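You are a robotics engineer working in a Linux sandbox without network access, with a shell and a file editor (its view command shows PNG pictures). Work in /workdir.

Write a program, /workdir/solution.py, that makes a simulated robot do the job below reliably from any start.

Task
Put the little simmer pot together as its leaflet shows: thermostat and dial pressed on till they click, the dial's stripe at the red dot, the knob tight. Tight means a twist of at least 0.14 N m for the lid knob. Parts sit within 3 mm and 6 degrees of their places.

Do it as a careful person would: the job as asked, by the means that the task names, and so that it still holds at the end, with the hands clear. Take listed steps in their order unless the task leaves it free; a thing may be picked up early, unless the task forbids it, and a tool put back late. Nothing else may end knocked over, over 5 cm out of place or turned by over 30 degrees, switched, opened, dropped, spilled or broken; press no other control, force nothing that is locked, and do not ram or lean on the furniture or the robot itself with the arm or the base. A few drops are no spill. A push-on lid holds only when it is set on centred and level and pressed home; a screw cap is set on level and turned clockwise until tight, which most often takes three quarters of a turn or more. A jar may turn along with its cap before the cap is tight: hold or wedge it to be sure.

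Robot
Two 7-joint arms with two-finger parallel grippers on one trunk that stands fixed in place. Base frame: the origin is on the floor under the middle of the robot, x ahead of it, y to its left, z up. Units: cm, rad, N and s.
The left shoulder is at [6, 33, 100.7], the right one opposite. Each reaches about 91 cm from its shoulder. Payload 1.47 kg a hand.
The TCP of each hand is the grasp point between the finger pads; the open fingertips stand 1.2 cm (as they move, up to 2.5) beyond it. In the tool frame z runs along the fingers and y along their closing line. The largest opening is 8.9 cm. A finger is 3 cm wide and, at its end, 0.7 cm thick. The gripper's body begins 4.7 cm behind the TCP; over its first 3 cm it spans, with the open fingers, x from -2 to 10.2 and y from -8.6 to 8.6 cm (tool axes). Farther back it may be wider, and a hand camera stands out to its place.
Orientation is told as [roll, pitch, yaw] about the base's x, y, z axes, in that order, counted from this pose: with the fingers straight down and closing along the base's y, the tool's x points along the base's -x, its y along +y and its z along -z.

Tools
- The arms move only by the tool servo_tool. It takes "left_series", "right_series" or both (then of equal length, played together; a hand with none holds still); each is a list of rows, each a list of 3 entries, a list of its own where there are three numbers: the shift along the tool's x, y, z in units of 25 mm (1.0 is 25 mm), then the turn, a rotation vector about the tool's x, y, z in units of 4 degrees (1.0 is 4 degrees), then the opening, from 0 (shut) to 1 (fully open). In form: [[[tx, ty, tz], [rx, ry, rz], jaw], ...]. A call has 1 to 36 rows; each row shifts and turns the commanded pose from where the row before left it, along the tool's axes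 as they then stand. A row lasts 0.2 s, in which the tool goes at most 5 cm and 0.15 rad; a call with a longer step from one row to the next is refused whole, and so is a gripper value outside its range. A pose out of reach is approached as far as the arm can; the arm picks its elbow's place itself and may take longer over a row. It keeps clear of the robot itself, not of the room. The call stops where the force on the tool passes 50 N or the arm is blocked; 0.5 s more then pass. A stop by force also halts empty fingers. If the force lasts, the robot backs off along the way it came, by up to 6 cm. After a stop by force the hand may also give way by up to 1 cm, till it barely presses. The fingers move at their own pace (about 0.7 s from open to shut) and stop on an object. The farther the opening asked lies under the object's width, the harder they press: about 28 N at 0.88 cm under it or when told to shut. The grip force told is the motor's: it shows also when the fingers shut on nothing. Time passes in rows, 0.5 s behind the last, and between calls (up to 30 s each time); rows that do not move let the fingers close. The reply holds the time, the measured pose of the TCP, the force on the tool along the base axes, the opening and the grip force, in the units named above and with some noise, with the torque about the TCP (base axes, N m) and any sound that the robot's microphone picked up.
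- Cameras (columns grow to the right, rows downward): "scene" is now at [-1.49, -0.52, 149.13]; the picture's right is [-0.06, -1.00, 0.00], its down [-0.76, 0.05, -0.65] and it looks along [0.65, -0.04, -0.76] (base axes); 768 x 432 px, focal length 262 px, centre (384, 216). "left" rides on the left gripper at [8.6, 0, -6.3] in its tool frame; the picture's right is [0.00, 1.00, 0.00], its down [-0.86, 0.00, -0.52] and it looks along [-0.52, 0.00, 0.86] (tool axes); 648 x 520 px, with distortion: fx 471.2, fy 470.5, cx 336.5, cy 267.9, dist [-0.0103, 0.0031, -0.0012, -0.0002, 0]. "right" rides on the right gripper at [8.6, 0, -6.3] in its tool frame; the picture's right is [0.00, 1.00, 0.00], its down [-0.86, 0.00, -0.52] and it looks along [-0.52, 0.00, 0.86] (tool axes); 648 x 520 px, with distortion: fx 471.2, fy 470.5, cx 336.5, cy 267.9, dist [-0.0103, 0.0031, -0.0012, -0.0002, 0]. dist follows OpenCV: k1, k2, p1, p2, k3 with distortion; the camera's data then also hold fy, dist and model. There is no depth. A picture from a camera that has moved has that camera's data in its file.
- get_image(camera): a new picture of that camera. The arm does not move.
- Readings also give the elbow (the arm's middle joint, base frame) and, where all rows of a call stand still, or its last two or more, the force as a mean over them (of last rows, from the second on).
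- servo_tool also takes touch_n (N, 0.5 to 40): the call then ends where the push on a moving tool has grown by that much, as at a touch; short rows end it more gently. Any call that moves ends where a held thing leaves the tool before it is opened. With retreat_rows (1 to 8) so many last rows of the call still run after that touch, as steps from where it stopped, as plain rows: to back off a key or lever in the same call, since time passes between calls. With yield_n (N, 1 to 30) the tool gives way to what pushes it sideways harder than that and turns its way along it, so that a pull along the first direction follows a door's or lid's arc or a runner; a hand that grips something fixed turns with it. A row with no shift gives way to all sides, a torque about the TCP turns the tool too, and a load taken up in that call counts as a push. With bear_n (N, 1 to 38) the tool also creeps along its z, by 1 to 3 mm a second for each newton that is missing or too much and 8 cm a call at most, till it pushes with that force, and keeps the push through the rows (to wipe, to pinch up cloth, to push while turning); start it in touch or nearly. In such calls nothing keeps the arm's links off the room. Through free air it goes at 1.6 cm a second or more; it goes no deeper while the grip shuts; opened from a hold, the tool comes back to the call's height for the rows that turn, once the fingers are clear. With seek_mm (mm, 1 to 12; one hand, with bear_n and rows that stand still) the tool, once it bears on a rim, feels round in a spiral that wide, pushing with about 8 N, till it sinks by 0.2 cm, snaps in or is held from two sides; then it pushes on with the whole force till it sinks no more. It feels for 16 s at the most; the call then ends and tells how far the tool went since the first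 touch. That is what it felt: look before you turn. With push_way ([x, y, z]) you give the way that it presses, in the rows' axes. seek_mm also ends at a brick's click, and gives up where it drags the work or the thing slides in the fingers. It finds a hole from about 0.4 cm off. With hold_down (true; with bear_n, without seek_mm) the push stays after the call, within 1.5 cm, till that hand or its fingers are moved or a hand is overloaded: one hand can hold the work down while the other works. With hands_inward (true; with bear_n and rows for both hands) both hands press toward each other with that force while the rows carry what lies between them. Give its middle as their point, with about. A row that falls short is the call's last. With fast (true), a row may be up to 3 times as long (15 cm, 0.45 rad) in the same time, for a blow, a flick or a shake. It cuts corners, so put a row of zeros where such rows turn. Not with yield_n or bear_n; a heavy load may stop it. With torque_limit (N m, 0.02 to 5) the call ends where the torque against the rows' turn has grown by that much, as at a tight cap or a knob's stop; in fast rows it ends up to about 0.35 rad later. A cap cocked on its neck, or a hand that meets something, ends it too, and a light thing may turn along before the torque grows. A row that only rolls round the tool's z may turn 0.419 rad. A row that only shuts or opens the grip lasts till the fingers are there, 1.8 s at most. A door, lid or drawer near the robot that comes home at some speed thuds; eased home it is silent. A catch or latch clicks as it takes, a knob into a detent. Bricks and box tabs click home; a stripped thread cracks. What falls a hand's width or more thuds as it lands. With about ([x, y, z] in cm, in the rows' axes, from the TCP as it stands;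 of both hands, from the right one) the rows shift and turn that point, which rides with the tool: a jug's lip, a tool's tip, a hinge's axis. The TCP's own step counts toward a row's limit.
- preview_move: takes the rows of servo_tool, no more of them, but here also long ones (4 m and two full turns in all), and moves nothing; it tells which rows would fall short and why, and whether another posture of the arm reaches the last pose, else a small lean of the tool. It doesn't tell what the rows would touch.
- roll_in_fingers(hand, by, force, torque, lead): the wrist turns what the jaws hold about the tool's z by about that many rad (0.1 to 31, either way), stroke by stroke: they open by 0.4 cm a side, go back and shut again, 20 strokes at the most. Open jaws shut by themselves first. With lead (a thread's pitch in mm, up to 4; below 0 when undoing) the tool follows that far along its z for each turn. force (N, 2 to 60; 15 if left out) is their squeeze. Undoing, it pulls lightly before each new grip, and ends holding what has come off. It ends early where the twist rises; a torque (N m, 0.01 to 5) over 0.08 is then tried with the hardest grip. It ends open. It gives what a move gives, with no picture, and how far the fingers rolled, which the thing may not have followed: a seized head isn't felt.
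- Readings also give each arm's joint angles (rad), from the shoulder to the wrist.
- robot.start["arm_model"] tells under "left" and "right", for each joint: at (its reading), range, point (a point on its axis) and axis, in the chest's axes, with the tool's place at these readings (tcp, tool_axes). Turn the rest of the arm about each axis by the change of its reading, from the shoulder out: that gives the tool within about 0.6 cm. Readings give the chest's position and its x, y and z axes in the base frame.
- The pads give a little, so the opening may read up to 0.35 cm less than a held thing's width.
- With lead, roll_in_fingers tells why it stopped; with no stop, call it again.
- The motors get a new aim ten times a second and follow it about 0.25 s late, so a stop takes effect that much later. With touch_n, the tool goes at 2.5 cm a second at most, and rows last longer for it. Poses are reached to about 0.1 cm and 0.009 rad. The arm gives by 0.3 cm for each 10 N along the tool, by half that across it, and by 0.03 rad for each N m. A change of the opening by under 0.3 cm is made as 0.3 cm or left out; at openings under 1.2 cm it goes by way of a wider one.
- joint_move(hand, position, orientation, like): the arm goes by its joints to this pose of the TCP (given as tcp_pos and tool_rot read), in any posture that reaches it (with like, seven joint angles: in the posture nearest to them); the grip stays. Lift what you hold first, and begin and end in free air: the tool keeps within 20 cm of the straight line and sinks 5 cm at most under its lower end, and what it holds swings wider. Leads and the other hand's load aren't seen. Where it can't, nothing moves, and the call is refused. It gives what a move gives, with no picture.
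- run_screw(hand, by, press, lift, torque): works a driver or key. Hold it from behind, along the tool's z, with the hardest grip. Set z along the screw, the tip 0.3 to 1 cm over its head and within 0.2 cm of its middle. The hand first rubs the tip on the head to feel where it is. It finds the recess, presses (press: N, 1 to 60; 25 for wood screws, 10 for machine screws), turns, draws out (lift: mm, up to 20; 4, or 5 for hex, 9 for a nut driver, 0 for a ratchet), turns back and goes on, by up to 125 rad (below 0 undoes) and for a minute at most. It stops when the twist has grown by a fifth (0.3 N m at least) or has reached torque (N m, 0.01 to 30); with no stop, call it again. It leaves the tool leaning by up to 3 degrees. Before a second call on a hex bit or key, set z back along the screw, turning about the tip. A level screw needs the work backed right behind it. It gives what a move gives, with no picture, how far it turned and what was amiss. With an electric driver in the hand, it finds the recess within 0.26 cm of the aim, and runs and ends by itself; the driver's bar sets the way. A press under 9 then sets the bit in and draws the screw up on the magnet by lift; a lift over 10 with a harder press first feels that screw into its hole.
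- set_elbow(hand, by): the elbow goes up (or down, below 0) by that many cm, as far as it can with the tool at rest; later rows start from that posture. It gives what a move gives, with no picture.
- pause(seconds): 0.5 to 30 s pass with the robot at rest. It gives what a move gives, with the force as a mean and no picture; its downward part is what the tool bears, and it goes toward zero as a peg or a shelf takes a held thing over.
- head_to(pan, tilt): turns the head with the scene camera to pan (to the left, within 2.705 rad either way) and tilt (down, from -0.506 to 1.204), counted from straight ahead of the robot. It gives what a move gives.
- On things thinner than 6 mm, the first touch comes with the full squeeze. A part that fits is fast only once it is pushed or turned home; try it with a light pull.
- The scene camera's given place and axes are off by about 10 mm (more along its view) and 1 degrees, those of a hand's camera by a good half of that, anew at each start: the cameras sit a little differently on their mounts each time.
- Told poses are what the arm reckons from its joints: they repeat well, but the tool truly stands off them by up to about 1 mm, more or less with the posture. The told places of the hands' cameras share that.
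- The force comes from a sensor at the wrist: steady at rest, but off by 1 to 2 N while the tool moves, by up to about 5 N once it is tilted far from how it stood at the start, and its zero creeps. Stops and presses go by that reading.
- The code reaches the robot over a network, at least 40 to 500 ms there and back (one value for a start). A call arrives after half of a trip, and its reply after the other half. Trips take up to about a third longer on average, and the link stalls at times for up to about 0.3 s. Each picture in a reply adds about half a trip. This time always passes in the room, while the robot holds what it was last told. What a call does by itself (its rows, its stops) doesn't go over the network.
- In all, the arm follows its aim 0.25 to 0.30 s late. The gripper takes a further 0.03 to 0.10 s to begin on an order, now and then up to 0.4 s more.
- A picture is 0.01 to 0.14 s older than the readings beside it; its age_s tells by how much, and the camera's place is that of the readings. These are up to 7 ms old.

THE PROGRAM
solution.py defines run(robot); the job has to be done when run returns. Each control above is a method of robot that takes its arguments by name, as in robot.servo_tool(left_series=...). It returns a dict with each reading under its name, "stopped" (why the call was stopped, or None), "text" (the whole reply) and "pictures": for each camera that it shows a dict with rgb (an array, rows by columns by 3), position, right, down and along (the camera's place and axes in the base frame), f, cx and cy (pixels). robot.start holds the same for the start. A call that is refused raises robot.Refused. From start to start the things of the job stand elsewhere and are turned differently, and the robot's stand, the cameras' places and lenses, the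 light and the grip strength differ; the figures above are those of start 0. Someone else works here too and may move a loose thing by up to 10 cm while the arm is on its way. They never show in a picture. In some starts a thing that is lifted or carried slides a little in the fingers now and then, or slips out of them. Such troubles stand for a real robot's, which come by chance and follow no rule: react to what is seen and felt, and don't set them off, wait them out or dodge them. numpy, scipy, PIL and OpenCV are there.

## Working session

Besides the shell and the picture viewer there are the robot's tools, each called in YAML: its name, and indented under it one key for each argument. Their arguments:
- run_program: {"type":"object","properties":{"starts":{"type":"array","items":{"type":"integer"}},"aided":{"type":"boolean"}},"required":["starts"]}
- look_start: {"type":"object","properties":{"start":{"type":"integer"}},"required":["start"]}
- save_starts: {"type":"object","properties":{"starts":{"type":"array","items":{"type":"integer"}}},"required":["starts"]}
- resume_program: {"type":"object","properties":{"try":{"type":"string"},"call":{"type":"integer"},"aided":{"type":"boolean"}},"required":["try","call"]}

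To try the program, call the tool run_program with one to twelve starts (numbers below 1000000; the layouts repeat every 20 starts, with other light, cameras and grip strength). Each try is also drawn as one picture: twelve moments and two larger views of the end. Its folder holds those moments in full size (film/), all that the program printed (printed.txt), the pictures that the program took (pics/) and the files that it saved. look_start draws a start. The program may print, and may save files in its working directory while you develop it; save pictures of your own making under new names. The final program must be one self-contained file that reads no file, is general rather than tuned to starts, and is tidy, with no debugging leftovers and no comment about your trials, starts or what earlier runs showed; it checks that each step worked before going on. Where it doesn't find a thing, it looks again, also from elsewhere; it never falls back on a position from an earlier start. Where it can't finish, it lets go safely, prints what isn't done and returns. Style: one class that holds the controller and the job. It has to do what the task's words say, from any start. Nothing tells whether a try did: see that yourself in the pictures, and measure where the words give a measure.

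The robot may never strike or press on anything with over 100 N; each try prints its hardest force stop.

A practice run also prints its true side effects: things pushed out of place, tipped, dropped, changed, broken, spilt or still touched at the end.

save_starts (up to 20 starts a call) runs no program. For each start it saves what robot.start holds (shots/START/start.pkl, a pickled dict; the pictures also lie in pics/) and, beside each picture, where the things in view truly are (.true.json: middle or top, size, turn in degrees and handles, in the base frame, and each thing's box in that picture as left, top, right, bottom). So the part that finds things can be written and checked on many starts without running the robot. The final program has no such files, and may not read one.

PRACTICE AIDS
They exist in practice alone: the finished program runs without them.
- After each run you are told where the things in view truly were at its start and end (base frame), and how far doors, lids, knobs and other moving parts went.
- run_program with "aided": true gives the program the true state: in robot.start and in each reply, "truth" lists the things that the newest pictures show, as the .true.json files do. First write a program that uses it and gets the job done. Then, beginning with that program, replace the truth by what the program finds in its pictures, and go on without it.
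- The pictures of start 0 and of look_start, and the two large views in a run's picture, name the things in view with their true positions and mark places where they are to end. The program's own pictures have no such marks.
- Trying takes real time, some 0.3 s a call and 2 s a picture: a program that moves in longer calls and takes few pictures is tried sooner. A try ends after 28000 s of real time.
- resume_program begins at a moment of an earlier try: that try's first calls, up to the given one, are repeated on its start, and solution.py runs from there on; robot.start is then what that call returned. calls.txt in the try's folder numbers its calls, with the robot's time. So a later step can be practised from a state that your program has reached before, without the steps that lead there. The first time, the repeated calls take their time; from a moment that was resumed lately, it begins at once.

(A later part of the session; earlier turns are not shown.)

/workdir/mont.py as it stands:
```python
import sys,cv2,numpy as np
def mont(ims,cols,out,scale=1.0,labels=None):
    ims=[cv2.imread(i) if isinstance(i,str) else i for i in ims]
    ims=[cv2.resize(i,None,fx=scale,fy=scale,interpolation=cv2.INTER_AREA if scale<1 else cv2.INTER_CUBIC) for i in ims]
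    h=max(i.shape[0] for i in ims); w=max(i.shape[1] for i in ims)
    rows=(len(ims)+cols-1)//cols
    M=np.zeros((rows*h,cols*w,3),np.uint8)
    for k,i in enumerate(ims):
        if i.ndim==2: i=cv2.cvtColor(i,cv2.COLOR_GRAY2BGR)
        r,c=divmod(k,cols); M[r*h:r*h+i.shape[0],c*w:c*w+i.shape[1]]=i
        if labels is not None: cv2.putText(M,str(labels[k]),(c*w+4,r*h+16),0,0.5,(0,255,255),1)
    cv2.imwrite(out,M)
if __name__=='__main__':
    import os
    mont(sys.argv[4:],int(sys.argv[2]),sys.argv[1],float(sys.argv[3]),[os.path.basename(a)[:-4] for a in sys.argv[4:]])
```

```bash
cd /workdir; ls; ls src runs; cat src/a_geom.py; cat src/b_parts.py
```

```text
ba.py
cal7.pkl
col.py
dev.py
edges.py
exp1.py
exp2.py
exp3.py
fa.py
gather.py
geo.py
ik.py
lib0.py
lib1.py
mont.py
mounts.pkl
pics
pk.py
rows.pkl
runs
shots
solution.py
src
start0
t1.py
t2.py
t3.py
t4.py
t5.py
tune.py
v
runs:
002_start1
003_start5
004_start7
005_start7
006_start7
007_start18
008_start12
009_start20
009_start28
009_start31
009_start33
009_start35
009_start36

src:
a_geom.py
b_parts.py
c_vision.py
"""Puts the little simmer pot together in the order of its leaflet.

Every part is known by its shape.  The shapes are fitted to the edges in the hand cameras' pictures to
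find the parts on the table, in the fingers and on the pot, and they serve to keep the hands clear.
Lengths are in cm, angles in rad, poses are 4 x 4 matrices.  A hand's pose has its origin at the TCP, z
pointing back along the fingers, y along their closing line and x away from the camera.
"""
from itertools import product
from types import SimpleNamespace as Record

import cv2
import numpy as np
from numpy import pi
from numpy.linalg import inv, norm
from scipy.optimize import least_squares
from scipy.spatial.transform import Rotation

# ---------------------------------------------------------------------------------------------- poses


def wrap(angle, period=2 * pi):
    return (angle + period / 2) % period - period / 2


def frame(position=(0, 0, 0), yaw=0.0, pitch=0.0, roll=0.0):
    (cy, cp, cr), (sy, sp, sr) = np.cos([yaw, pitch, roll]), np.sin([yaw, pitch, roll])
    return np.array([[cy * cp, cy * sp * sr - sy * cr, cy * sp * cr + sy * sr, position[0]],
                     [sy * cp, sy * sp * sr + cy * cr, sy * sp * cr - cy * sr, position[1]],
                     [-sp, cp * sr, cp * cr, position[2]], [0, 0, 0, 1]])


def nudge(change):
    """The pose given by a shift and a rotation vector."""
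    pose = frame(change[:3])
    pose[:3, :3] = cv2.Rodrigues(np.array(change[3:], float))[0]
    return pose


def shifted(pose, x=0.0, y=0.0, z=0.0):
    return frame((x, y, z)) @ pose


def turn_of(pose):
    return Rotation.from_matrix(pose[:3, :3]).as_rotvec()


def heading(pose):
    return np.arctan2(-pose[0, 1], pose[1, 1])


def tilt(pose):
    return np.arccos(np.clip(pose[2, 2], -1, 1))


def apply(pose, points):
    return np.asarray(points, float) @ pose[:3, :3].T + pose[:3, 3]


def apart(a, b):
    """The level distance between two poses."""
    return norm(a[:2, 3] - b[:2, 3])


def polar(radius, angle):
    return radius * np.cos(angle), radius * np.sin(angle)


# --------------------------------------------------------------------------------------------- shapes
# A solid is a row: is it round, middle x, y, outer radius or half length, bore or half width, foot, top.
# An edge is a set of rows: point, tangent, outward direction of its rounding, radius of the rounding.


def tube(radius, foot, top, bore=0.0, at=(0, 0)):
    return [1, *at, radius, bore, foot, top]


def box(x0, x1, y0, y1, foot, top):
    return [0, (x0 + x1) / 2, (y0 + y1) / 2, abs(x1 - x0) / 2, abs(y1 - y0) / 2, foot, top]


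def ring(radius, z, rounding=0.0, up=1, at=(0, 0)):
    angles = np.linspace(0, 2 * pi, int(np.clip(radius * 42, 12, 96)), endpoint=False)
    out = np.c_[np.cos(angles), np.sin(angles), up + 0 * angles]
    points = out * (radius, radius, 0) + (*at, z) - out * rounding
    return np.c_[points, -out[:, 1], out[:, 0], 0 * angles, out, rounding + 0 * angles]


def line(a, b, rounding=0.0, out=(0, 0, 0)):
    """A straight edge; with a rounding but no outward direction, the two flanks of a rod."""
    a, b, out = np.array([a, b, out], float)
    count = int(np.clip(norm(b - a) / 0.17, 3, 20))
    points = a + np.outer((np.arange(count) + 0.5) / count, b - a) - out * rounding
    return np.c_[points, np.tile([*(b - a) / norm(b - a), *out, rounding], (count, 1))]


def flanks(radius, foot, top, at=(0, 0)):
    return line((*at, foot), (*at, top), radius)


def box_edges(x0, x1, y0, y1, foot, top, rounding=0.0):
    ends = np.sort([[x0, x1], [y0, y1], [foot, top]])
    edges = []
    for axis, i, j in product(range(3), (-1, 1), (-1, 1)):
        out, along = np.roll([0, i, j], axis), np.eye(3)[axis]
        middle = ends.mean(1) + out * (ends[:, 1] - ends[:, 0]) / 2
        half = along * (np.ptp(ends[axis]) / 2 - rounding)
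        edges.append(line(middle - half, middle + half, rounding, out))
    return np.vstack(edges)


def outline_at(x0, x1, y0, y1, z):
    corners = [(x0, y0, z), (x1, y0, z), (x1, y1, z), (x0, y1, z)]
    return np.vstack([line(corners[i - 1], corners[i]) for i in range(4)])


def distance(solids, points):
    """How far each point lies outside the nearest of the solids."""
    is_round, cx, cy, a, b, foot, top = solids.T[:, :, None]
    x, y, z = points[:, 0] - cx, points[:, 1] - cy, points[:, 2]
    radius = np.hypot(x, y)
    level = np.where(is_round, np.maximum(radius - a, np.where(b > 0, b - radius, -9)),
                     np.maximum(abs(x) - a, abs(y) - b))
    return np.maximum(level, np.maximum(foot - z, z - top)).min(0)


def hidden(solids, points, eye, grow):
    """Which of the points the solids, grown a little, hide from the eye."""
    is_round, cx, cy, a, b, foot, top = solids.T[:, :, None]
    x, y, z = points[:, 0] - cx, points[:, 1] - cy, points[:, 2]
    dx, dy, dz = (eye - points + 1e-7).T

    def slab(offset, rate, half):
        return -offset / rate - half / abs(rate), -offset / rate + half / abs(rate)

    def disc(radius):
        rate = dx * dx + dy * dy
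        middle = -(x * dx + y * dy) / rate
        half = np.sqrt(np.maximum(middle ** 2 - (x * x + y * y - radius ** 2) / rate, 0))
        return middle - half, middle + half

    high, outer, inner = slab(z - (foot + top) / 2, dz, (top - foot) / 2 + grow), disc(a + grow), disc(b - grow)
    long, wide = slab(x, dx, a + grow), slab(y, dy, b + grow)
    enter = np.maximum(np.maximum(high[0], 0), np.where(is_round, outer[0], np.maximum(long[0], wide[0])))
    leave = np.minimum(np.minimum(high[1], 1), np.where(is_round, outer[1], np.minimum(long[1], wide[1])))
    in_bore = (is_round > 0) & (b > 0) & (enter >= inner[0]) & (leave <= inner[1])
    return ((enter < leave) & ~in_bore).any(0)


def shape(solids, rounds=(), marks=(), period=0.0, rims=(), rim_z=0.0, tint='grey', patch=(0, 0), **more):
    """A part: `rounds` are its edges that look alike at any turn, `marks` those that tell its turn, which
    repeats after `period`; `rims` are the radii of its circles at `rim_z`; `tint` is the colour of its
    body, seen around the circle `patch` (radius, z)."""
    solids = np.array(solids, float)
    rounds, marks = (np.vstack([np.zeros((0, 10)), *edges]) for edges in (rounds, marks))
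    edges = np.vstack([rounds, marks])
    return Record(solids=solids, rounds=rounds, marks=marks, edges=edges, period=period, rims=rims, rim_z=rim_z,
                  tint=tint, patch=patch, height=solids[:, 6].max(), radius=norm(edges[:, :2], axis=1).max(), **more)


POSTS = [polar(3.6, k * 2 * pi / 3) for k in range(3)]
DIAL_PIN = (-9.7, 0)
PINS = [(at, 3.0, 5.43) for at in POSTS] + [((0, 0), 3.0, 3.99), (DIAL_PIN, 2.1, 3.08)]
PANEL = box_edges(-13.37, -6, -3.96, 3.96, 0, 2.1, 0.47)
SHELL_FITTINGS = [(side * a, side * b, -half, half, foot, top) for side in (-1, 1) for a, b, half, foot, top in (
    (6.8, 8.54, 1.58, 7.5, 7.68), (7.69, 7.99, 1.18, 7.68, 9.45), (6.9, 8.15, 0.44, 0, 1.1))]

SHAPES = {
    'base': shape(
        [tube(7.7, 0, 2.0), tube(6.63, 0, 2.73), tube(6.44, 0, 2.98), box(-13.37, -6, -3.96, 3.96, 0, 2.1)]
        + [tube(0.29, foot, top, at=at) for at, foot, top in PINS]
        + [box(i * 0.5, i * 1.25, j * 7.2, j * 8.35, 0, 3.4) for i in (-1, 1) for j in (-1, 1)],
        rounds=[ring(7.7, 2.0), ring(6.63, 2.73), ring(6.44, 2.98)],
        marks=[PANEL[PANEL[:, 8] >= 0], ring(0.25, 2.16, at=(-11.65, 0))]
        + [edge for at, foot, top in PINS for edge in (flanks(0.29, foot + 0.3, top, at), ring(0.29, top, at=at))],
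        period=2 * pi, rims=(7.7,), rim_z=2.0, patch=(5, 3)),
    'dial': shape(
        [tube(1.4, 0, 1.53), tube(1.27, 0, 1.8)],
        rounds=[ring(1.4, 1.53), ring(1.27, 1.8), ring(1.4, 0), flanks(1.4, 0.1, 1.53)],
        marks=[outline_at(0.1, 1.46, -0.19, 0.19, 1.81)]
        + [line((1.46, y, 0.4), (1.46, y, 1.7)) for y in (-0.19, 0.19)],
        period=2 * pi, rims=(1.36,), rim_z=1.6, tint='orange', patch=(1.2, 0.9)),
    'shield': shape(
        [tube(6.11, 0, 1.42, 5.8), tube(6.11, 0, 0.13, 1.1)],
        rounds=[ring(6.11, 1.42), ring(5.8, 1.42), ring(6.11, 0), ring(5.8, 0.13), ring(1.1, 0.13)],
        marks=[ring(0.38, 0.13, at=at) for at in POSTS],
        period=2 * pi / 3, rims=(6.11, 5.8), rim_z=1.42, tint='gold', patch=(2.4, 0.2)),
    'thermostat': shape(
        [tube(0.99, 0, 2.2), tube(0.89, 0, 2.59)],
        rounds=[ring(0.99, 0), ring(0.99, 2.2), ring(0.89, 2.59), flanks(0.99, 0, 2.2)],
        rims=(0.95,), rim_z=2.5, tint='blue', patch=(0.8, 0.3)),
    'spacer': shape(
        [tube(0.8, 0, 1.8, 0.36)],
        rounds=[ring(0.8, 1.8), ring(0.36, 1.8), ring(0.8, 0), flanks(0.8, 0, 1.8)],
        rims=(0.8, 0.36), rim_z=1.8, patch=(0.58, 1.8)),
    'plate': shape(
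        [tube(5.6, 0, 2.1, 5.3), tube(5.6, 0, 0.69, 1.13)],
        rounds=[ring(5.6, 2.1), ring(5.3, 2.1), ring(5.6, 0), ring(5.3, 0.69), ring(1.13, 0.69)],
        marks=[ring(0.375, 0.69, at=at) for at in POSTS],
        period=2 * pi / 3, rims=(5.6, 5.3), rim_z=2.1, patch=(2.4, 0.7)),
    'shell': shape(
        [tube(7.0, 0.2, 10.28, 6.68)] + [box(*size) for size in SHELL_FITTINGS],
        rounds=[ring(7.0, 10.28), ring(6.68, 10.28), ring(7.0, 0.2), ring(6.68, 0.2), flanks(7.0, 0.2, 10.28)],
        marks=[box_edges(*size) for size in SHELL_FITTINGS],
        period=pi, rims=(7.0, 6.68), rim_z=10.28, patch=(6.84, 10.28)),
    'handle': shape(
        [box(-1.83, -0.45, -1.67, 1.67, 0, 1.98), box(-0.52, 1.78, -2.07, 2.07, 0, 2.0)],
        marks=[box_edges(-1.83, -0.57, -1.67, 1.67, 0, 1.98), box_edges(-0.52, 1.78, -2.07, 2.07, 0, 2.0, 0.52),
               outline_at(-1.42, -0.98, -1.24, 1.24, 1.98)],
        period=2 * pi, rim_z=1.2, patch=(1.2, 1.5)),
    'crock': shape(
        [tube(7.39, 7.3, 7.76, 5.8), tube(6.1, 4, 7.76, 5.5), tube(5.0, 0, 4)],
        rounds=[ring(7.39, 7.76), ring(5.63, 7.98), ring(5.89, 8.16)],
        rims=(7.39, 5.63), rim_z=7.85, tint='dark', patch=(5.0, 7.9)),
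    'lid': shape(
        [tube(6.42, 0.6, 0.75, 5.2), tube(1.1, 2.4, 3.66), tube(0.3, 3.6, 4.8)],
        rounds=[ring(6.42, 0.93), ring(5.2, 0.76), ring(1.1, 3.66)],
        rims=(6.42, 5.2), rim_z=0.85, patch=(5.8, 0.85)),
    'knob': shape(
        [tube(1.6, 1.49, 2.47), tube(1.4, 1.49, 2.7), tube(1.05, 0, 1.49)],
        rounds=[ring(1.6, 2.47), ring(1.4, 2.7), ring(1.6, 1.49), ring(1.05, 0), flanks(1.6, 1.49, 2.47),
                flanks(1.05, 0, 1.49)],
        rims=(1.6,), rim_z=2.2, patch=(1.0, 2.6)),
}


def fingertip(width):
    """How far the fingertips stand beyond the TCP at an opening."""
    return np.sqrt(5.5 ** 2 - (width / 2 - 0.9035) ** 2) - 3.004


def hand_solids(width):
    """Finger plates, their backs and links, then body, the box on its back and camera."""
    tip, half = fingertip(width), width / 2
    fingers = [box(-x, x, side * half, side * (half + thick), foot, top) for side in (-1, 1)
               for x, thick, foot, top in ((1.5, 0.7, -tip, 4 - tip), (0.8, 1.3, 0.75 - tip, 3), (1, 2.8, 2.4, 4),
                                           (1, 4.3, 3.7, 7))]
    return np.array(fingers + [box(-3, 3, -4.7, 4.7, 4.6, 14), box(3, 5.3, -2, 2, 7.5, 12),
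                               box(-10.2, -6.5, -1.8, 1.8, 4.7, 9)])
```

```bash
cd /workdir; cat src/c_vision.py; cat dev.py; cat tune.py
```

```text
# --------------------------------------------------------------------------------------------- vision


def make_view(picture):
    """A picture freed of distortion, with its edge tensor, its colour classes and the told camera pose."""
    lens = np.array([[picture['f'], 0, picture['cx']], [0, picture.get('fy', picture['f']), picture['cy']], [0, 0, 1]])
    size = picture['rgb'].shape[1::-1]
    maps = cv2.initUndistortRectifyMap(lens, np.array(picture.get('dist', np.zeros(5))), None, lens, size, cv2.CV_32F)
    rgb = cv2.remap(picture['rgb'].astype(np.float32), *maps, cv2.INTER_CUBIC, borderMode=cv2.BORDER_REPLICATE)
    rgb = cv2.GaussianBlur(np.maximum(rgb, 0), (0, 0), 0.75)
    told = frame(picture['position'])
    told[:3, :3] = Rotation.from_matrix(np.c_[picture['right'], picture['down'], picture['along']]).as_matrix()
    log = np.log(cv2.GaussianBlur(rgb, (0, 0), 0.9) + 4)
    red, blue = log[..., 0] - log[..., 1], log[..., 2] - log[..., 1]
    wood = (red > 0.06) & (red < 0.38) & (blue < -0.11) & (blue > -0.75)
    light = log[..., 1] - np.median(log[..., 1][wood] if wood.any() else log[..., 1])
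    grey = (abs(red) < 0.13) & (abs(blue) < 0.19)
    tints = {'wood': wood, 'grey': grey, 'dark': grey & (light < -0.4), 'orange': (red > 0.4) & (blue < -0.45),
             'blue': (blue > 0.2) & (red < -0.12), 'gold': (red < 0.32) & ((blue < -0.5) | (rgb[..., 1] > 200))}
    tensor = edge_tensor(rgb)
    return Record(rgb=rgb, lens=lens, told=told, pose=told, tensor=tensor, field=edge_field(tensor), blockers=[],
                  tints={name: mask.astype(np.float32) for name, mask in tints.items()})


def edge_tensor(rgb):
    """Products of the colour gradients, relative to the local brightness."""
    bright = cv2.GaussianBlur(rgb.mean(2), (0, 0), 5)[..., None] + 30
    gx, gy = (cv2.Sobel(rgb, -1, *way) / (8 * bright) for way in ((1, 0), (0, 1)))
    return np.dstack([(gx * gx).mean(2), (gx * gy).mean(2), (gy * gy).mean(2)])


def edge_field(tensor):
    """Edge directions as doubled angles, of length near 1 on a clear edge and near 0 elsewhere."""
    xx, xy, yy = cv2.split(tensor)
    return np.dstack([xx - yy, 2 * xy]) / (xx + yy + FAINT_EDGE ** 2)[..., None]


FAINT_EDGE = 0.022


def doubled(normals):
    return np.stack([normals[..., 0] ** 2 - normals[..., 1] ** 2, 2 * normals[..., 0] * normals[..., 1]], -1)


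def project(view, points):
    seen = apply(inv(view.pose), points) @ view.lens.T
    return seen[..., :2] / np.maximum(seen[..., 2:], 0.5)


def on_level(view, pixel, z):
    """The point at height z that a pixel shows."""
    ray = view.pose[:3, :3] @ inv(view.lens) @ (*pixel, 1)
    return view.pose[:3, 3] + ray * (z - view.pose[2, 3]) / ray[2]


def sample(image, pixels):
    pixels = pixels.astype(np.float32)
    return cv2.remap(image, pixels[..., 0], pixels[..., 1], cv2.INTER_LINEAR)


def in_sight(view, points, blockers=()):
    pixels = project(view, points)
    seen = ((pixels > 4) & (pixels < np.array(view.rgb.shape[1::-1]) - 5)).all(1)
    for solids, pose in [*view.blockers, *blockers]:
        local = inv(pose)
        seen &= ~hidden(solids, apply(local, points), apply(local, view.pose[:3, 3]), 0.12)
    return seen


def contour(view, part, edges, pose, blockers=()):
    """The points of a part's edges that the view shows, in the part's frame, and their normals in the picture."""
    eye = apply(inv(pose), view.pose[:3, 3])
    side = np.cross(edges[:, 3:6], edges[:, :3] - eye)
    side /= norm(side, axis=1)[:, None]
    side, edges = np.vstack([side, -side[edges[:, 9] > 0]]), np.vstack([edges, edges[edges[:, 9] > 0]])
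    points, out, rounding = edges[:, :3] + side * edges[:, 9:], edges[:, 6:9], edges[:, 9]
    rod = ~out.any(1)
    seen = (rounding == 0) | rod | ((side * out).sum(1) > 0.93)
    seen &= ~hidden(part.solids, points, eye, -0.05 - np.where(rod, 0, 0.35 * rounding))
    seen &= in_sight(view, apply(pose, points), blockers)
    points, tangents = points[seen], edges[seen, 3:6]
    along = project(view, apply(pose, points + 0.01 * tangents)) - project(view, apply(pose, points))
    return points, along[:, ::-1] * (1, -1) / norm(along, axis=1)[:, None]


def match(view, pixels, normals, reach):
    """For each pixel, how far along its normal the best edge lies, and how clear that edge is."""
    steps = np.arange(-reach - 1, reach + 1.1, 0.5)
    xx, xy, yy = np.moveaxis(sample(view.tensor, pixels[:, None] + steps[:, None] * normals[:, None]), 2, 0)
    nx, ny = normals.T[:, :, None]
    power = xx * nx * nx + 2 * xy * nx * ny + yy * ny * ny
    strength = cv2.GaussianBlur(np.maximum(power, 0) / np.sqrt(xx + yy + 1e-9), (5, 1), 0.9)
    before, here, after = strength[:, :-2], strength[:, 1:-1], strength[:, 2:]
    clear = np.where((here > before) & (here >= after), here ** 2 / (here ** 2 + FAINT_EDGE ** 2), 0)
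    best = np.arange(len(pixels)), (clear * here ** 0.3 * np.exp(-(steps[1:-1] / reach) ** 2)).argmax(1)
    bend = np.minimum(before[best] - 2 * here[best] + after[best], -1e-9)
    return steps[1:-1][best[1]] + 0.25 * np.clip((before[best] - after[best]) / bend, -1, 1), clear[best]


def fit(view, part, pose, slack, pivot=None, blockers=(), edges=None, reaches=(4, 2.5, 1.5)):
    """Moves a part's pose onto the edges of the view.  `slack` tells how freely it may shift along and turn
    about the axes of `pivot`.  Returns the pose and the share of its visible edges that were found."""
    edges = part.edges if edges is None else edges
    pivot = frame(pose[:3, 3]) if pivot is None else pivot
    slack, change, score = np.array(slack, float), np.zeros(6), 0.0

    def posed(amounts):
        return pivot @ nudge(amounts * slack) @ inv(pivot) @ pose

    for reach in reaches:
        points, normals = contour(view, part, edges, posed(change), blockers)
        if len(points) < 12:
            return pose, 0.0

        def across(amounts):
            return (project(view, apply(posed(amounts), points)) * normals).sum(1)

        offsets, clear = match(view, project(view, apply(posed(change), points)), normals, reach)
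        start = across(change)
        slopes = np.array([across(change + step) - start for step in 0.01 * np.eye(6)]).T / 0.01
        step, miss = np.zeros(6), offsets
        for scale in (reach, reach / 2, reach / 3, reach / 3):
            weighted = slopes.T * clear / (1 + (miss / scale) ** 2) ** 2 / 2
            step = np.linalg.solve(weighted @ slopes + np.eye(6), weighted @ offsets - change)
            miss = offsets - slopes @ step
        change = change + step
        score = np.mean(clear * np.exp(-(miss / 1.3) ** 2))
    return posed(change), score


def search(view, part, edges, poses, reach, blockers=()):
    """Tries each pose with level shifts up to `reach`.  Returns (score, pose) pairs, the best first."""
    middle = poses[0] @ (0, 0, part.height / 2, 1)
    size = view.lens[0, 0] / norm(middle[:3] - view.pose[:3, 3])
    stride = max(1.0, reach * size / 8)
    steps = np.arange(-round(reach * size / stride), round(reach * size / stride) + 1) * stride
    shifts = np.array(list(product(steps, steps)))
    field = cv2.GaussianBlur(view.field, (0, 0), 0.6 * stride)
    found = []
    for pose in poses:
        points, normals = contour(view, part, edges, pose, blockers)
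        if len(points) > 5:
            pixels = project(view, apply(pose, points))
            scores = (sample(field, pixels + shifts[:, None]) * doubled(normals)).sum((1, 2)) / (len(points) + 6)
            moved = on_level(view, project(view, middle[:3]) + shifts[scores.argmax()], middle[2])
            found.append((scores.max(), shifted(pose, *(moved - middle[:3]))))
    return sorted(found, key=lambda pair: -pair[0])


def from_above(view, image, corner, cell, size, z):
    """The image laid on the level z, as a grid indexed [y, x] that begins at `corner`."""
    grid = np.array([[cell, 0, corner[0]], [0, cell, corner[1]], [0, 0, z], [0, 0, 1]])
    return cv2.warpPerspective(image, view.lens @ inv(view.pose)[:3] @ grid, size,
                               flags=cv2.INTER_LINEAR | cv2.WARP_INVERSE_MAP)


def candidates(view, part, z, area, by_rims, count):
    """The places within area (x0, x1, y0, y1) at level z that look most like the part's circles, or its colour."""
    cell = 0.1 if by_rims and part.radius < 3 else 0.2
    margin = part.radius + 1.5
    corner = np.array(area[::2]) - margin
    size = tuple(int((area[i + 1] - area[i] + 2 * margin) / cell) for i in (0, 2))
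    tint = from_above(view, view.tints[part.tint], corner, cell, size, z)
    if by_rims:
        blur = max(0.3, 0.4 * cell * view.lens[0, 0] / (view.pose[2, 3] - z))
        flat = from_above(view, cv2.GaussianBlur(view.rgb, (0, 0), blur), corner, cell, size, z)
        field = edge_field(edge_tensor(cv2.GaussianBlur(flat, (0, 0), 0.7)))
        offsets = np.stack(np.meshgrid(*2 * [np.arange(-int(margin / cell), int(margin / cell) + 1)]), -1) * cell
        radius = norm(offsets, axis=2) + 1e-9
        band = sum(np.exp(-((radius - rim) / cell) ** 2) / rim for rim in part.rims)
        kernel = doubled(offsets / radius[..., None]) * (band / band.sum())[..., None]
        score = sum(cv2.filter2D(field[..., i], -1, kernel[..., i]) for i in (0, 1))
        score *= np.minimum(0.4 + 4 * cv2.GaussianBlur(tint, (0, 0), part.radius / cell), 1)
    else:
        spread = 0.45 * part.radius / cell
        score = cv2.GaussianBlur(tint, (0, 0), spread) - cv2.GaussianBlur(tint, (0, 0), 2.5 * spread)
    span = int(1 / cell) * 2 + 1
    rows, columns = np.nonzero((score == cv2.dilate(score, np.ones((span, span)))) & (score > 0.14))
    places = corner + cell * np.c_[columns, rows][np.argsort(-score[rows, columns])]
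    return places[((places > area[::2]) & (places < area[1::2])).all(1)][:count]


ON_TABLE = (1, 1, 0, 0, 0, 0.3)


def settle_on_edges(view, part, pose, reach, blockers=(), turn_known=False):
    """Fits a part that rests near the pose, in any turn about the vertical."""
    middle = frame((pose @ (0, 0, part.height / 2, 1))[:3])
    upright = abs(pose[2, 2]) > 0.9

    def turned(about, period, step):
        angles = np.arange(-2, 3) * step if turn_known else np.arange(0, period, step)
        return [about @ frame(yaw=angle) @ inv(about) @ pose for angle in angles]

    if upright and len(part.rounds):
        for _, start in search(view, part, part.rounds, [pose], reach, blockers):
            pose, _ = fit(view, part, start, (1, 1, 0, 0, 0, 0), None, blockers, part.rounds)
        starts = [(0, pose)]
        if len(part.marks):
            step = 0.09 if part.radius < 3 else 0.035
            starts = search(view, part, part.marks, turned(frame(pose[:3, 3]), part.period, step), 0, blockers)[:2]
    else:
        ranked = search(view, part, part.edges, turned(middle, 2 * pi, pi / 30), max(reach, 0.6), blockers)
        sectors = {round(wrap(turn_of(start @ inv(pose))[2]) * 2): (rank, start) for rank, start in ranked[::-1]}
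        starts = sorted(sectors.values(), key=lambda pair: -pair[0])[:5]
    fits = [fit(view, part, start, ON_TABLE, None, blockers) for _, start in starts]
    return max(fits, key=lambda pair: pair[1] * (1 + tint_share(view, part, pair[0], blockers)), default=(pose, 0.0))


def tint_share(view, part, pose, blockers=()):
    body = apply(pose, ring(*part.patch)[:, :3])
    body = body[in_sight(view, body, blockers)]
    return sample(view.tints[part.tint], project(view, body)[None]).mean() if len(body) else 0.0


def wood_share(view, part, pose):
    """How much bare table lies round the part."""
    hull = cv2.convexHull(project(view, apply(pose, part.edges[:, :3])).astype(np.int32))
    around = np.zeros(view.rgb.shape[:2], np.uint8)
    cv2.polylines(around, [hull], True, 1, 20)
    cv2.fillConvexPoly(around, hull, 0)
    return view.tints['wood'][around > 0].sum() / (around.sum() + 1)


def sight_share(view, part, pose, blockers=()):
    return in_sight(view, apply(pose, part.edges[:, :3]), blockers).mean()


import glob,pickle,os,time,sys
exec(''.join(open('/workdir/src/'+f).read() for f in ('a_geom.py','b_parts.py','c_vision.py')))
from mont import mont
np.set_printoptions(precision=2,suppress=True,linewidth=200)
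def hpose(last,h):
    r,p,y=last[h+'_tool_rot']; return frame(last[h+'_tcp_pos'],y,p,r)
def loadv(f,mount=None):
    r=pickle.load(open(f,'rb')); h,p=list(r['pictures'].items())[0]; v=make_view(p); v.hand=h; v.truth=r.get('truth'); v.file=f
    if 'last' in r: v.H=hpose(r['last'],h); v.w=r['last'][h+'_width']
    else:
        C=frame((-8.62,0,6.27)); C[:3,:3]=np.array([[0,1,0],[0.856,0,0.517],[0.517,0,-0.856]]).T; v.H=v.told@inv(C); v.w=8.87
    pass; v.blockers=[(hand_solids(v.w)[:8],v.H)]
    if mount is not None: v.pose=v.told@mount[h]
    return v
def draw(v,items,scale=2,crop=None,g=0.65):
    im=cv2.resize((255*(np.clip(v.rgb[...,::-1],0,255)/255)**g).astype('u1'),None,fx=scale,fy=scale,interpolation=cv2.INTER_CUBIC); A=[]
    for k,pose,*b in items:
        part=SHAPES[k]; P,n=contour(v,part,part.edges,pose,*b)
        if not len(P): continue
        px=project(v,apply(pose,P)); o,c=match(v,px,n,2); A.append(px)
        for p,oo,cc in zip(px,o,c): cv2.circle(im,tuple(np.round((p+0.5)*scale-0.5).astype(int)),1,(0,255,0) if abs(oo)<0.8 and cc>0.4 else (0,255,255) if cc>0.4 else (0,0,255),-1)
    if crop and A:
        A=np.vstack(A); lo=np.maximum(A.min(0)-12,0)*scale; hi=(A.max(0)+12)*scale; im=im[int(lo[1]):int(hi[1]),int(lo[0]):int(hi[0])]
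        s=crop/max(im.shape); im=cv2.resize(im,None,fx=s,fy=s,interpolation=cv2.INTER_AREA)
    return im
def tpose(t):
    n=t['name'].split()[-1]; c=t['centre']; a=np.radians(t['yaw'])
    if n=='base': return n,frame((c[0]-2.9*np.sin(a),c[1]+2.9*np.cos(a),74),a+pi/2)
    if t['tilt']>45: return n,frame((c[0],c[1],74),a)@frame((-1.3,0,1),pitch=pi/2)
    return n,frame((c[0],c[1],74),a+{'dial':-pi/2,'shield':pi/2,'plate':pi/2}.get(n,0))
from dev import *
import scipy.sparse as sp
def sil(edges,eye):
    side=np.cross(edges[:,3:6],edges[:,:3]-eye); side/=norm(side,axis=1)[:,None]
    side,edges=np.vstack([side,-side[edges[:,9]>0]]),np.vstack([edges,edges[edges[:,9]>0]])
    return edges[:,:3]+side*edges[:,9:]
def corr(v,part,pose,reach,bl=()):
    P,n=contour(v,part,part.edges,pose,bl)
    if len(P)<12: return None
    A=sil(part.edges,apply(inv(pose),v.pose[:3,3])); idx=np.array([np.abs(A-p).sum(1).argmin() for p in P])
    px=project(v,apply(pose,P)); o,c=match(v,px,n,reach); return idx,n,(px*n).sum(1)+o,c
def groups(parts): return np.concatenate([[i]*len(e) for i,e in enumerate(parts)])
def tune(make,par,sets,free_mount=False,reaches=(3,2,2,1.5,1.5),fix=(),names=None):
    "sets: list of Record(views,pose,mount)"
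    keys=[k for k in par if k not in fix]; p0=dict(par); K=10 if free_mount else 3
    for reach in reaches:
        part=make(Record(**par)); pert=[make(Record(**{**par,k:par[k]+1e-5})) for k in keys]; Js=[];R=[];W=[];G=[]
        for si,s in enumerate(sets):
            for v in s.views:
                v.pose=v.told@s.mount; c=corr(v,part,s.pose,reach)
                if c is None: continue
                idx,n,d,w=c
                def f(part,pose,mount):
                    v.pose=v.told@mount; return (project(v,apply(pose,sil(part.edges,apply(inv(pose),v.pose[:3,3]))[idx]))*n).sum(1)-d
                r=f(part,s.pose,s.mount); J=np.zeros((len(r),len(keys)+K*len(sets)))
                for i,q in enumerate(pert): J[:,i]=(f(q,s.pose,s.mount)-r)/1e-5
                for i in range(K): J[:,len(keys)+K*si+i]=(f(part,*step(s,np.eye(10)[i]*1e-5))-r)/1e-5
                v.pose=v.told@s.mount; Js.append(J);R.append(r);W.append(w)
        J,r,w=np.vstack(Js),np.concatenate(R),np.concatenate(W); x=np.zeros(J.shape[1]); pr=np.r_[np.full(len(keys),100.),np.full(K*len(sets),1.)]
        for it in range(5):
            ww=w/(1+((r+J@x)/(reach/2.5))**2)**2; x=-np.linalg.solve((J.T*ww)@J+np.diag(pr),(J.T*ww)@r)
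        for k,d in zip(keys,x): par[k]+=d
        for si,s in enumerate(sets): s.pose,s.mount=step(s,np.r_[x[len(keys)+K*si:][:K],np.zeros(10-K)])
    for s in sets:
        for v in s.views: v.pose=v.told@s.mount
    print(' '.join('%s=%.3f(%+.2f)'%(k,par[k],par[k]-p0[k]) for k in keys),'| med %.2f'%np.median(abs(r+J@x)[w>0.4]),'score %.2f'%np.mean(w*np.exp(-((r+J@x)/1.3)**2)))
    return make(Record(**par))
def step(s,d):
    m=frame(s.pose[:3,3]); return m@frame((d[0],d[1],d[3]),d[2])@inv(m)@s.pose, s.mount@nudge(d[4:])
def calibrate(views,pose,part):
    x=np.zeros(10); s=Record(views=views,pose=pose,mount=np.eye(4)); Qs=[]
    for v in views:
        c=[]
        for dz in(-0.7,0,0.7):
            Q,sc=settle_on_edges(v,part,shifted(pose,z=dz),1.8,turn_known=True); c.append(fit(v,part,Q,(1,1,1,.02,.02,.3),reaches=(4,3,2,1.5)))
        Qs.append(max(c,key=lambda a:a[1])[0])
    for reach in(2,4,2):
        obs=[]
        for v,Q in zip(views,Qs):
            P,n=contour(v,part,part.edges,Q); px=project(v,apply(Q,P)); o,c=match(v,px,n,reach); obs.append((v,P,n,(px*n).sum(1)+o,c))
        def res(x):
            pose,mount=step(s,x); out=[x[4:]/[.5,.5,.5,.02,.02,.02]]
            for v,P,n,d,c in obs: v.pose=v.told@mount; out.append(c*((project(v,apply(pose,P))*n).sum(1)-d))
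            return np.concatenate(out)
        x=least_squares(res,least_squares(res,x,loss='soft_l1').x,loss='cauchy').x; res(x); Qs=[step(s,x)[0]]*len(views)
    s.pose,s.mount=step(s,x); return s
```

```bash
cd /workdir; cat gather.py; cat t4.py; cat t5.py
```

```text
import numpy as np, cv2, pickle
from scipy.spatial.transform import Rotation
pi=np.pi; inv=np.linalg.inv
np.set_printoptions(precision=2,suppress=True,linewidth=200)
FLIP=np.diag([-1.,1,-1,1])
SIDE={'left':1,'right':-1}
def wrap(a,period=2*pi): return (a+period/2)%period-period/2
def frame(p=(0,0,0),yaw=0.,pitch=0.,roll=0.):
    T=np.eye(4); T[:3,:3]=Rotation.from_euler('xyz',[roll,pitch,yaw]).as_matrix(); T[:3,3]=p; return T
def rotvec(T): return Rotation.from_matrix(T[:3,:3]).as_rotvec()
def heading(T): return np.arctan2(-T[0,1],T[1,1])
class M:
    def __init__(s,robot):
        s.robot=robot; s.now=robot.start; s.n=0; s.arm={}
        chest=np.eye(4); chest[:3,:3]=np.array(s.now['chest axes']).T; chest[:3,3]=s.now['chest position']
        for h,m in robot.start['arm_model'].items():
            tool=np.eye(4); tool[:3,:3]=np.array(m['tool_axes']).T; tool[:3,3]=m['tcp']
            s.arm[h]=(np.array(m['at']),np.array(m['point'])@chest[:3,:3].T+chest[:3,3],np.array(m['axis'])@chest[:3,:3].T,chest@tool@FLIP)
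    def pose(s,h):
        r,p,y=s.now[h+'_tool_rot']; return frame(s.now[h+'_tcp_pos'],y,p,r)
    def fk(s,h,q):
        at,pts,axs,tool=s.arm[h]; T=np.eye(4); P=[];A=[]
        for p,a,d in zip(pts,axs,q-at):
            P.append(T[:3,:3]@p+T[:3,3]); A.append(T[:3,:3]@a); S=np.eye(4); S[:3,:3]=cv2.Rodrigues(a*d)[0]; S[:3,3]=p-S[:3,:3]@p; T=T@S
        return T@tool,np.array(P),np.array(A)
    def ik(s,h,H):
        g=SIDE[h]; sh=s.arm[h][1][0]; az=np.arctan2(H[1,3]-sh[1],H[0,3]-sh[0])
        q=np.array([-g*az,0.1,0,1.7,0,1.3,wrap(pi+g*(heading(H)-az))]); tuck=False
        for i in range(120):
            T,P,A=s.fk(h,q); e=np.r_[H[:3,3]-T[:3,3],30*rotvec(H@inv(T))]; J=np.c_[np.cross(A,T[:3,3]-P),30*A].T
            if tuck: e=np.r_[e,g*28-P[3,1]]; J=np.vstack([J,np.cross(A,P[3]-P)[:,1]*(np.arange(7)<3)])
            else: J[:,2]=0
            if np.abs(e).max()<0.02:
                if tuck or g*P[3,1]<28: q[6]=wrap(q[6]); return q
                tuck=True; continue
            d=np.linalg.solve(J.T@J+0.3*np.eye(7),J.T@e); q+=d/max(1,np.abs(d).max()/0.3)
    def jm(s,h,H):
        q=s.ik(h,H)
        try: s.now=s.robot.joint_move(hand=h,position=H[:3,3].tolist(),orientation=Rotation.from_matrix(H[:3,:3]).as_euler('xyz').tolist(),like=q.tolist())
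        except Exception as e: print('REFUSED',h,H[:3,3],q,str(e)[:150]); return
        dq=np.abs(np.array(s.now[h+'_joint angles'])-q).max()
        if s.now['stopped'] or dq>0.25: print('ODD',s.now['stopped'],h,H[:3,3],q,s.now[h+'_joint angles'],s.now[h+'_elbow'])
    def snap(s,c,tag=''):
        r=s.robot.get_image(camera=c); s.n+=1
        r['last']={k:v for k,v in s.now.items() if k not in('pictures',)}
        pickle.dump(r,open(f'im{s.n:03d}_{c}_{tag}.pkl','wb')); return r
def aim(t,d,yaw,pitch=0):
    H=frame((0,0,0),yaw,pitch); H[:3,3]=np.array(t)-H[:3,:3]@(np.array([-8.6,0,6.3])+d*np.array([0.517,0,-0.856])); return H
def run(robot):
    b=M(robot); L,R='left','right'; rng=np.random.default_rng(int(robot.start['left_tcp_pos'][0]*100))
    t=[t for t in robot.start['truth'] if 'base' in t['name']][0]; a=np.radians(t['yaw']+90); c=np.r_[np.array(t['centre'][:2])+2.9*np.array([np.cos(a),np.sin(a)]),77]
    b.jm(L,frame([36,30,112],pi/2))
    for h,g in ((R,-1),(L,1)):
        b.jm(h,frame([52,2*g,112],g*pi/2,0.45)); T=b.snap(h,'survey')['truth']
        b.jm(h,frame([c[0]-2,c[1]+26*g,112],g*pi/2,0.1)); T=T+b.snap(h,'survey')['truth']
        for yaw,pitch,d in ((4.7,0,27),(pi/2,0.45,24),(pi/2,0.0,27),(0.1,0.0,27)):
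            b.jm(h,aim(c+[-1,0,0],d,g*yaw,pitch)); b.snap(h,'cal')
        done=set()
        for t in T:
            n=t['name'].split()[-1]
            if n in done or n in('base','leaflet') or (t['centre'][1]-c[1])*g<0: continue
            done.add(n); big=t['size'][0]>6; p=np.array(t['centre'][:2]+[max(t['foot_top_z'][1]+(13 if big else 9),90)])
            yaw=g*pi/2 if abs(p[1]-c[1])>30 or p[0]>c[0]+5 else g*rng.uniform(0.3,2.2)
            b.jm(h,frame(p+[0,-3*g*(abs(p[1]-c[1])>38),0],yaw)); b.snap(h,n)
        b.jm(h,frame([36,28*g,112],g*pi/2))
from dev import *
M=pickle.load(open('mounts.pkl','rb')); rows=[]
LY=frame((-1.3,0,1),pitch=pi/2)
t0=time.time(); n=0
for f in sorted(glob.glob('runs/009*/*.pkl')+glob.glob('runs/007*/*survey.pkl')):
    if '_cal' in f: continue
    d=os.path.dirname(f); h='left' if '_left_' in f else 'right'; sv='survey' in f
    if not sv and ((d,h) not in M or (d,h)==('runs/009_start35','left')): continue
    v=loadv(f,None if sv else {h:M[d,h][0]}); T=[tpose(t) for t in v.truth if t['name'].split()[-1] in SHAPES]; n+=1
    for k,part in SHAPES.items():
        got=[]
        for rest in [np.eye(4)]+[LY]*(k=='thermostat'):
            rim=rest[2,2]>.9 and len(part.rims)>0
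            for xy in candidates(v,part,74+(part.rim_z if rest[2,2]>.9 else 1.2),(15,100,-65,60),rim,2 if part.radius>3 else 6):
                Q,s=settle_on_edges(v,part,frame((*xy,74))@rest,0.4 if rim else 0.9)
                m=[(apart(Q,P),np.degrees(abs(wrap(heading(Q)-heading(P),part.period))) if part.period else 0,tilt(inv(Q)@P)) for kk,P in T if kk==k]; m=min(m,default=(9,0,0))
                ok=m[0]<1.5 and m[1]<8 and m[2]<0.3; got.append(Q if ok else np.eye(4))
                rows.append((f,k,rest[2,2]>.9,ok,m,s,tint_share(v,part,Q),wood_share(v,part,Q),sight_share(v,part,Q),Q))
        for kk,P in T:
            if kk==k and sight_share(v,part,P,[(SHAPES[a].solids,b) for a,b in T if b is not P])>0.75 and not any(apart(P,Q)<1.5 for Q in got): print('MISS',f,k,P[:2,3],[(np.array(r[4]),round(r[5],2)) for r in rows if r[0]==f and r[1]==k and r[4][0]<2])
print((time.time()-t0)/n,'s per view'); pickle.dump(rows,open('rows.pkl','wb'))
from dev import *
rows=pickle.load(open('rows.pkl','rb'))
for key in sorted({(r[1],r[2]) for r in rows}):
    R=[r for r in rows if (r[1],r[2])==key and r[8]>0.7]; A=np.array([r[5:8] for r in R if r[3]]); print(key,len(A),'min',A.min(0),'10%',np.percentile(A,10,0),'med',np.median(A,0))
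    for r in sorted([r for r in R if not r[3] and r[7]>0.25],key=lambda r:-r[5]*(0.3+min(r[6],0.7)))[:4]: print('     false',r[0][14:],np.array(r[4]),np.array(r[5:9]),r[9][:2,3])
```

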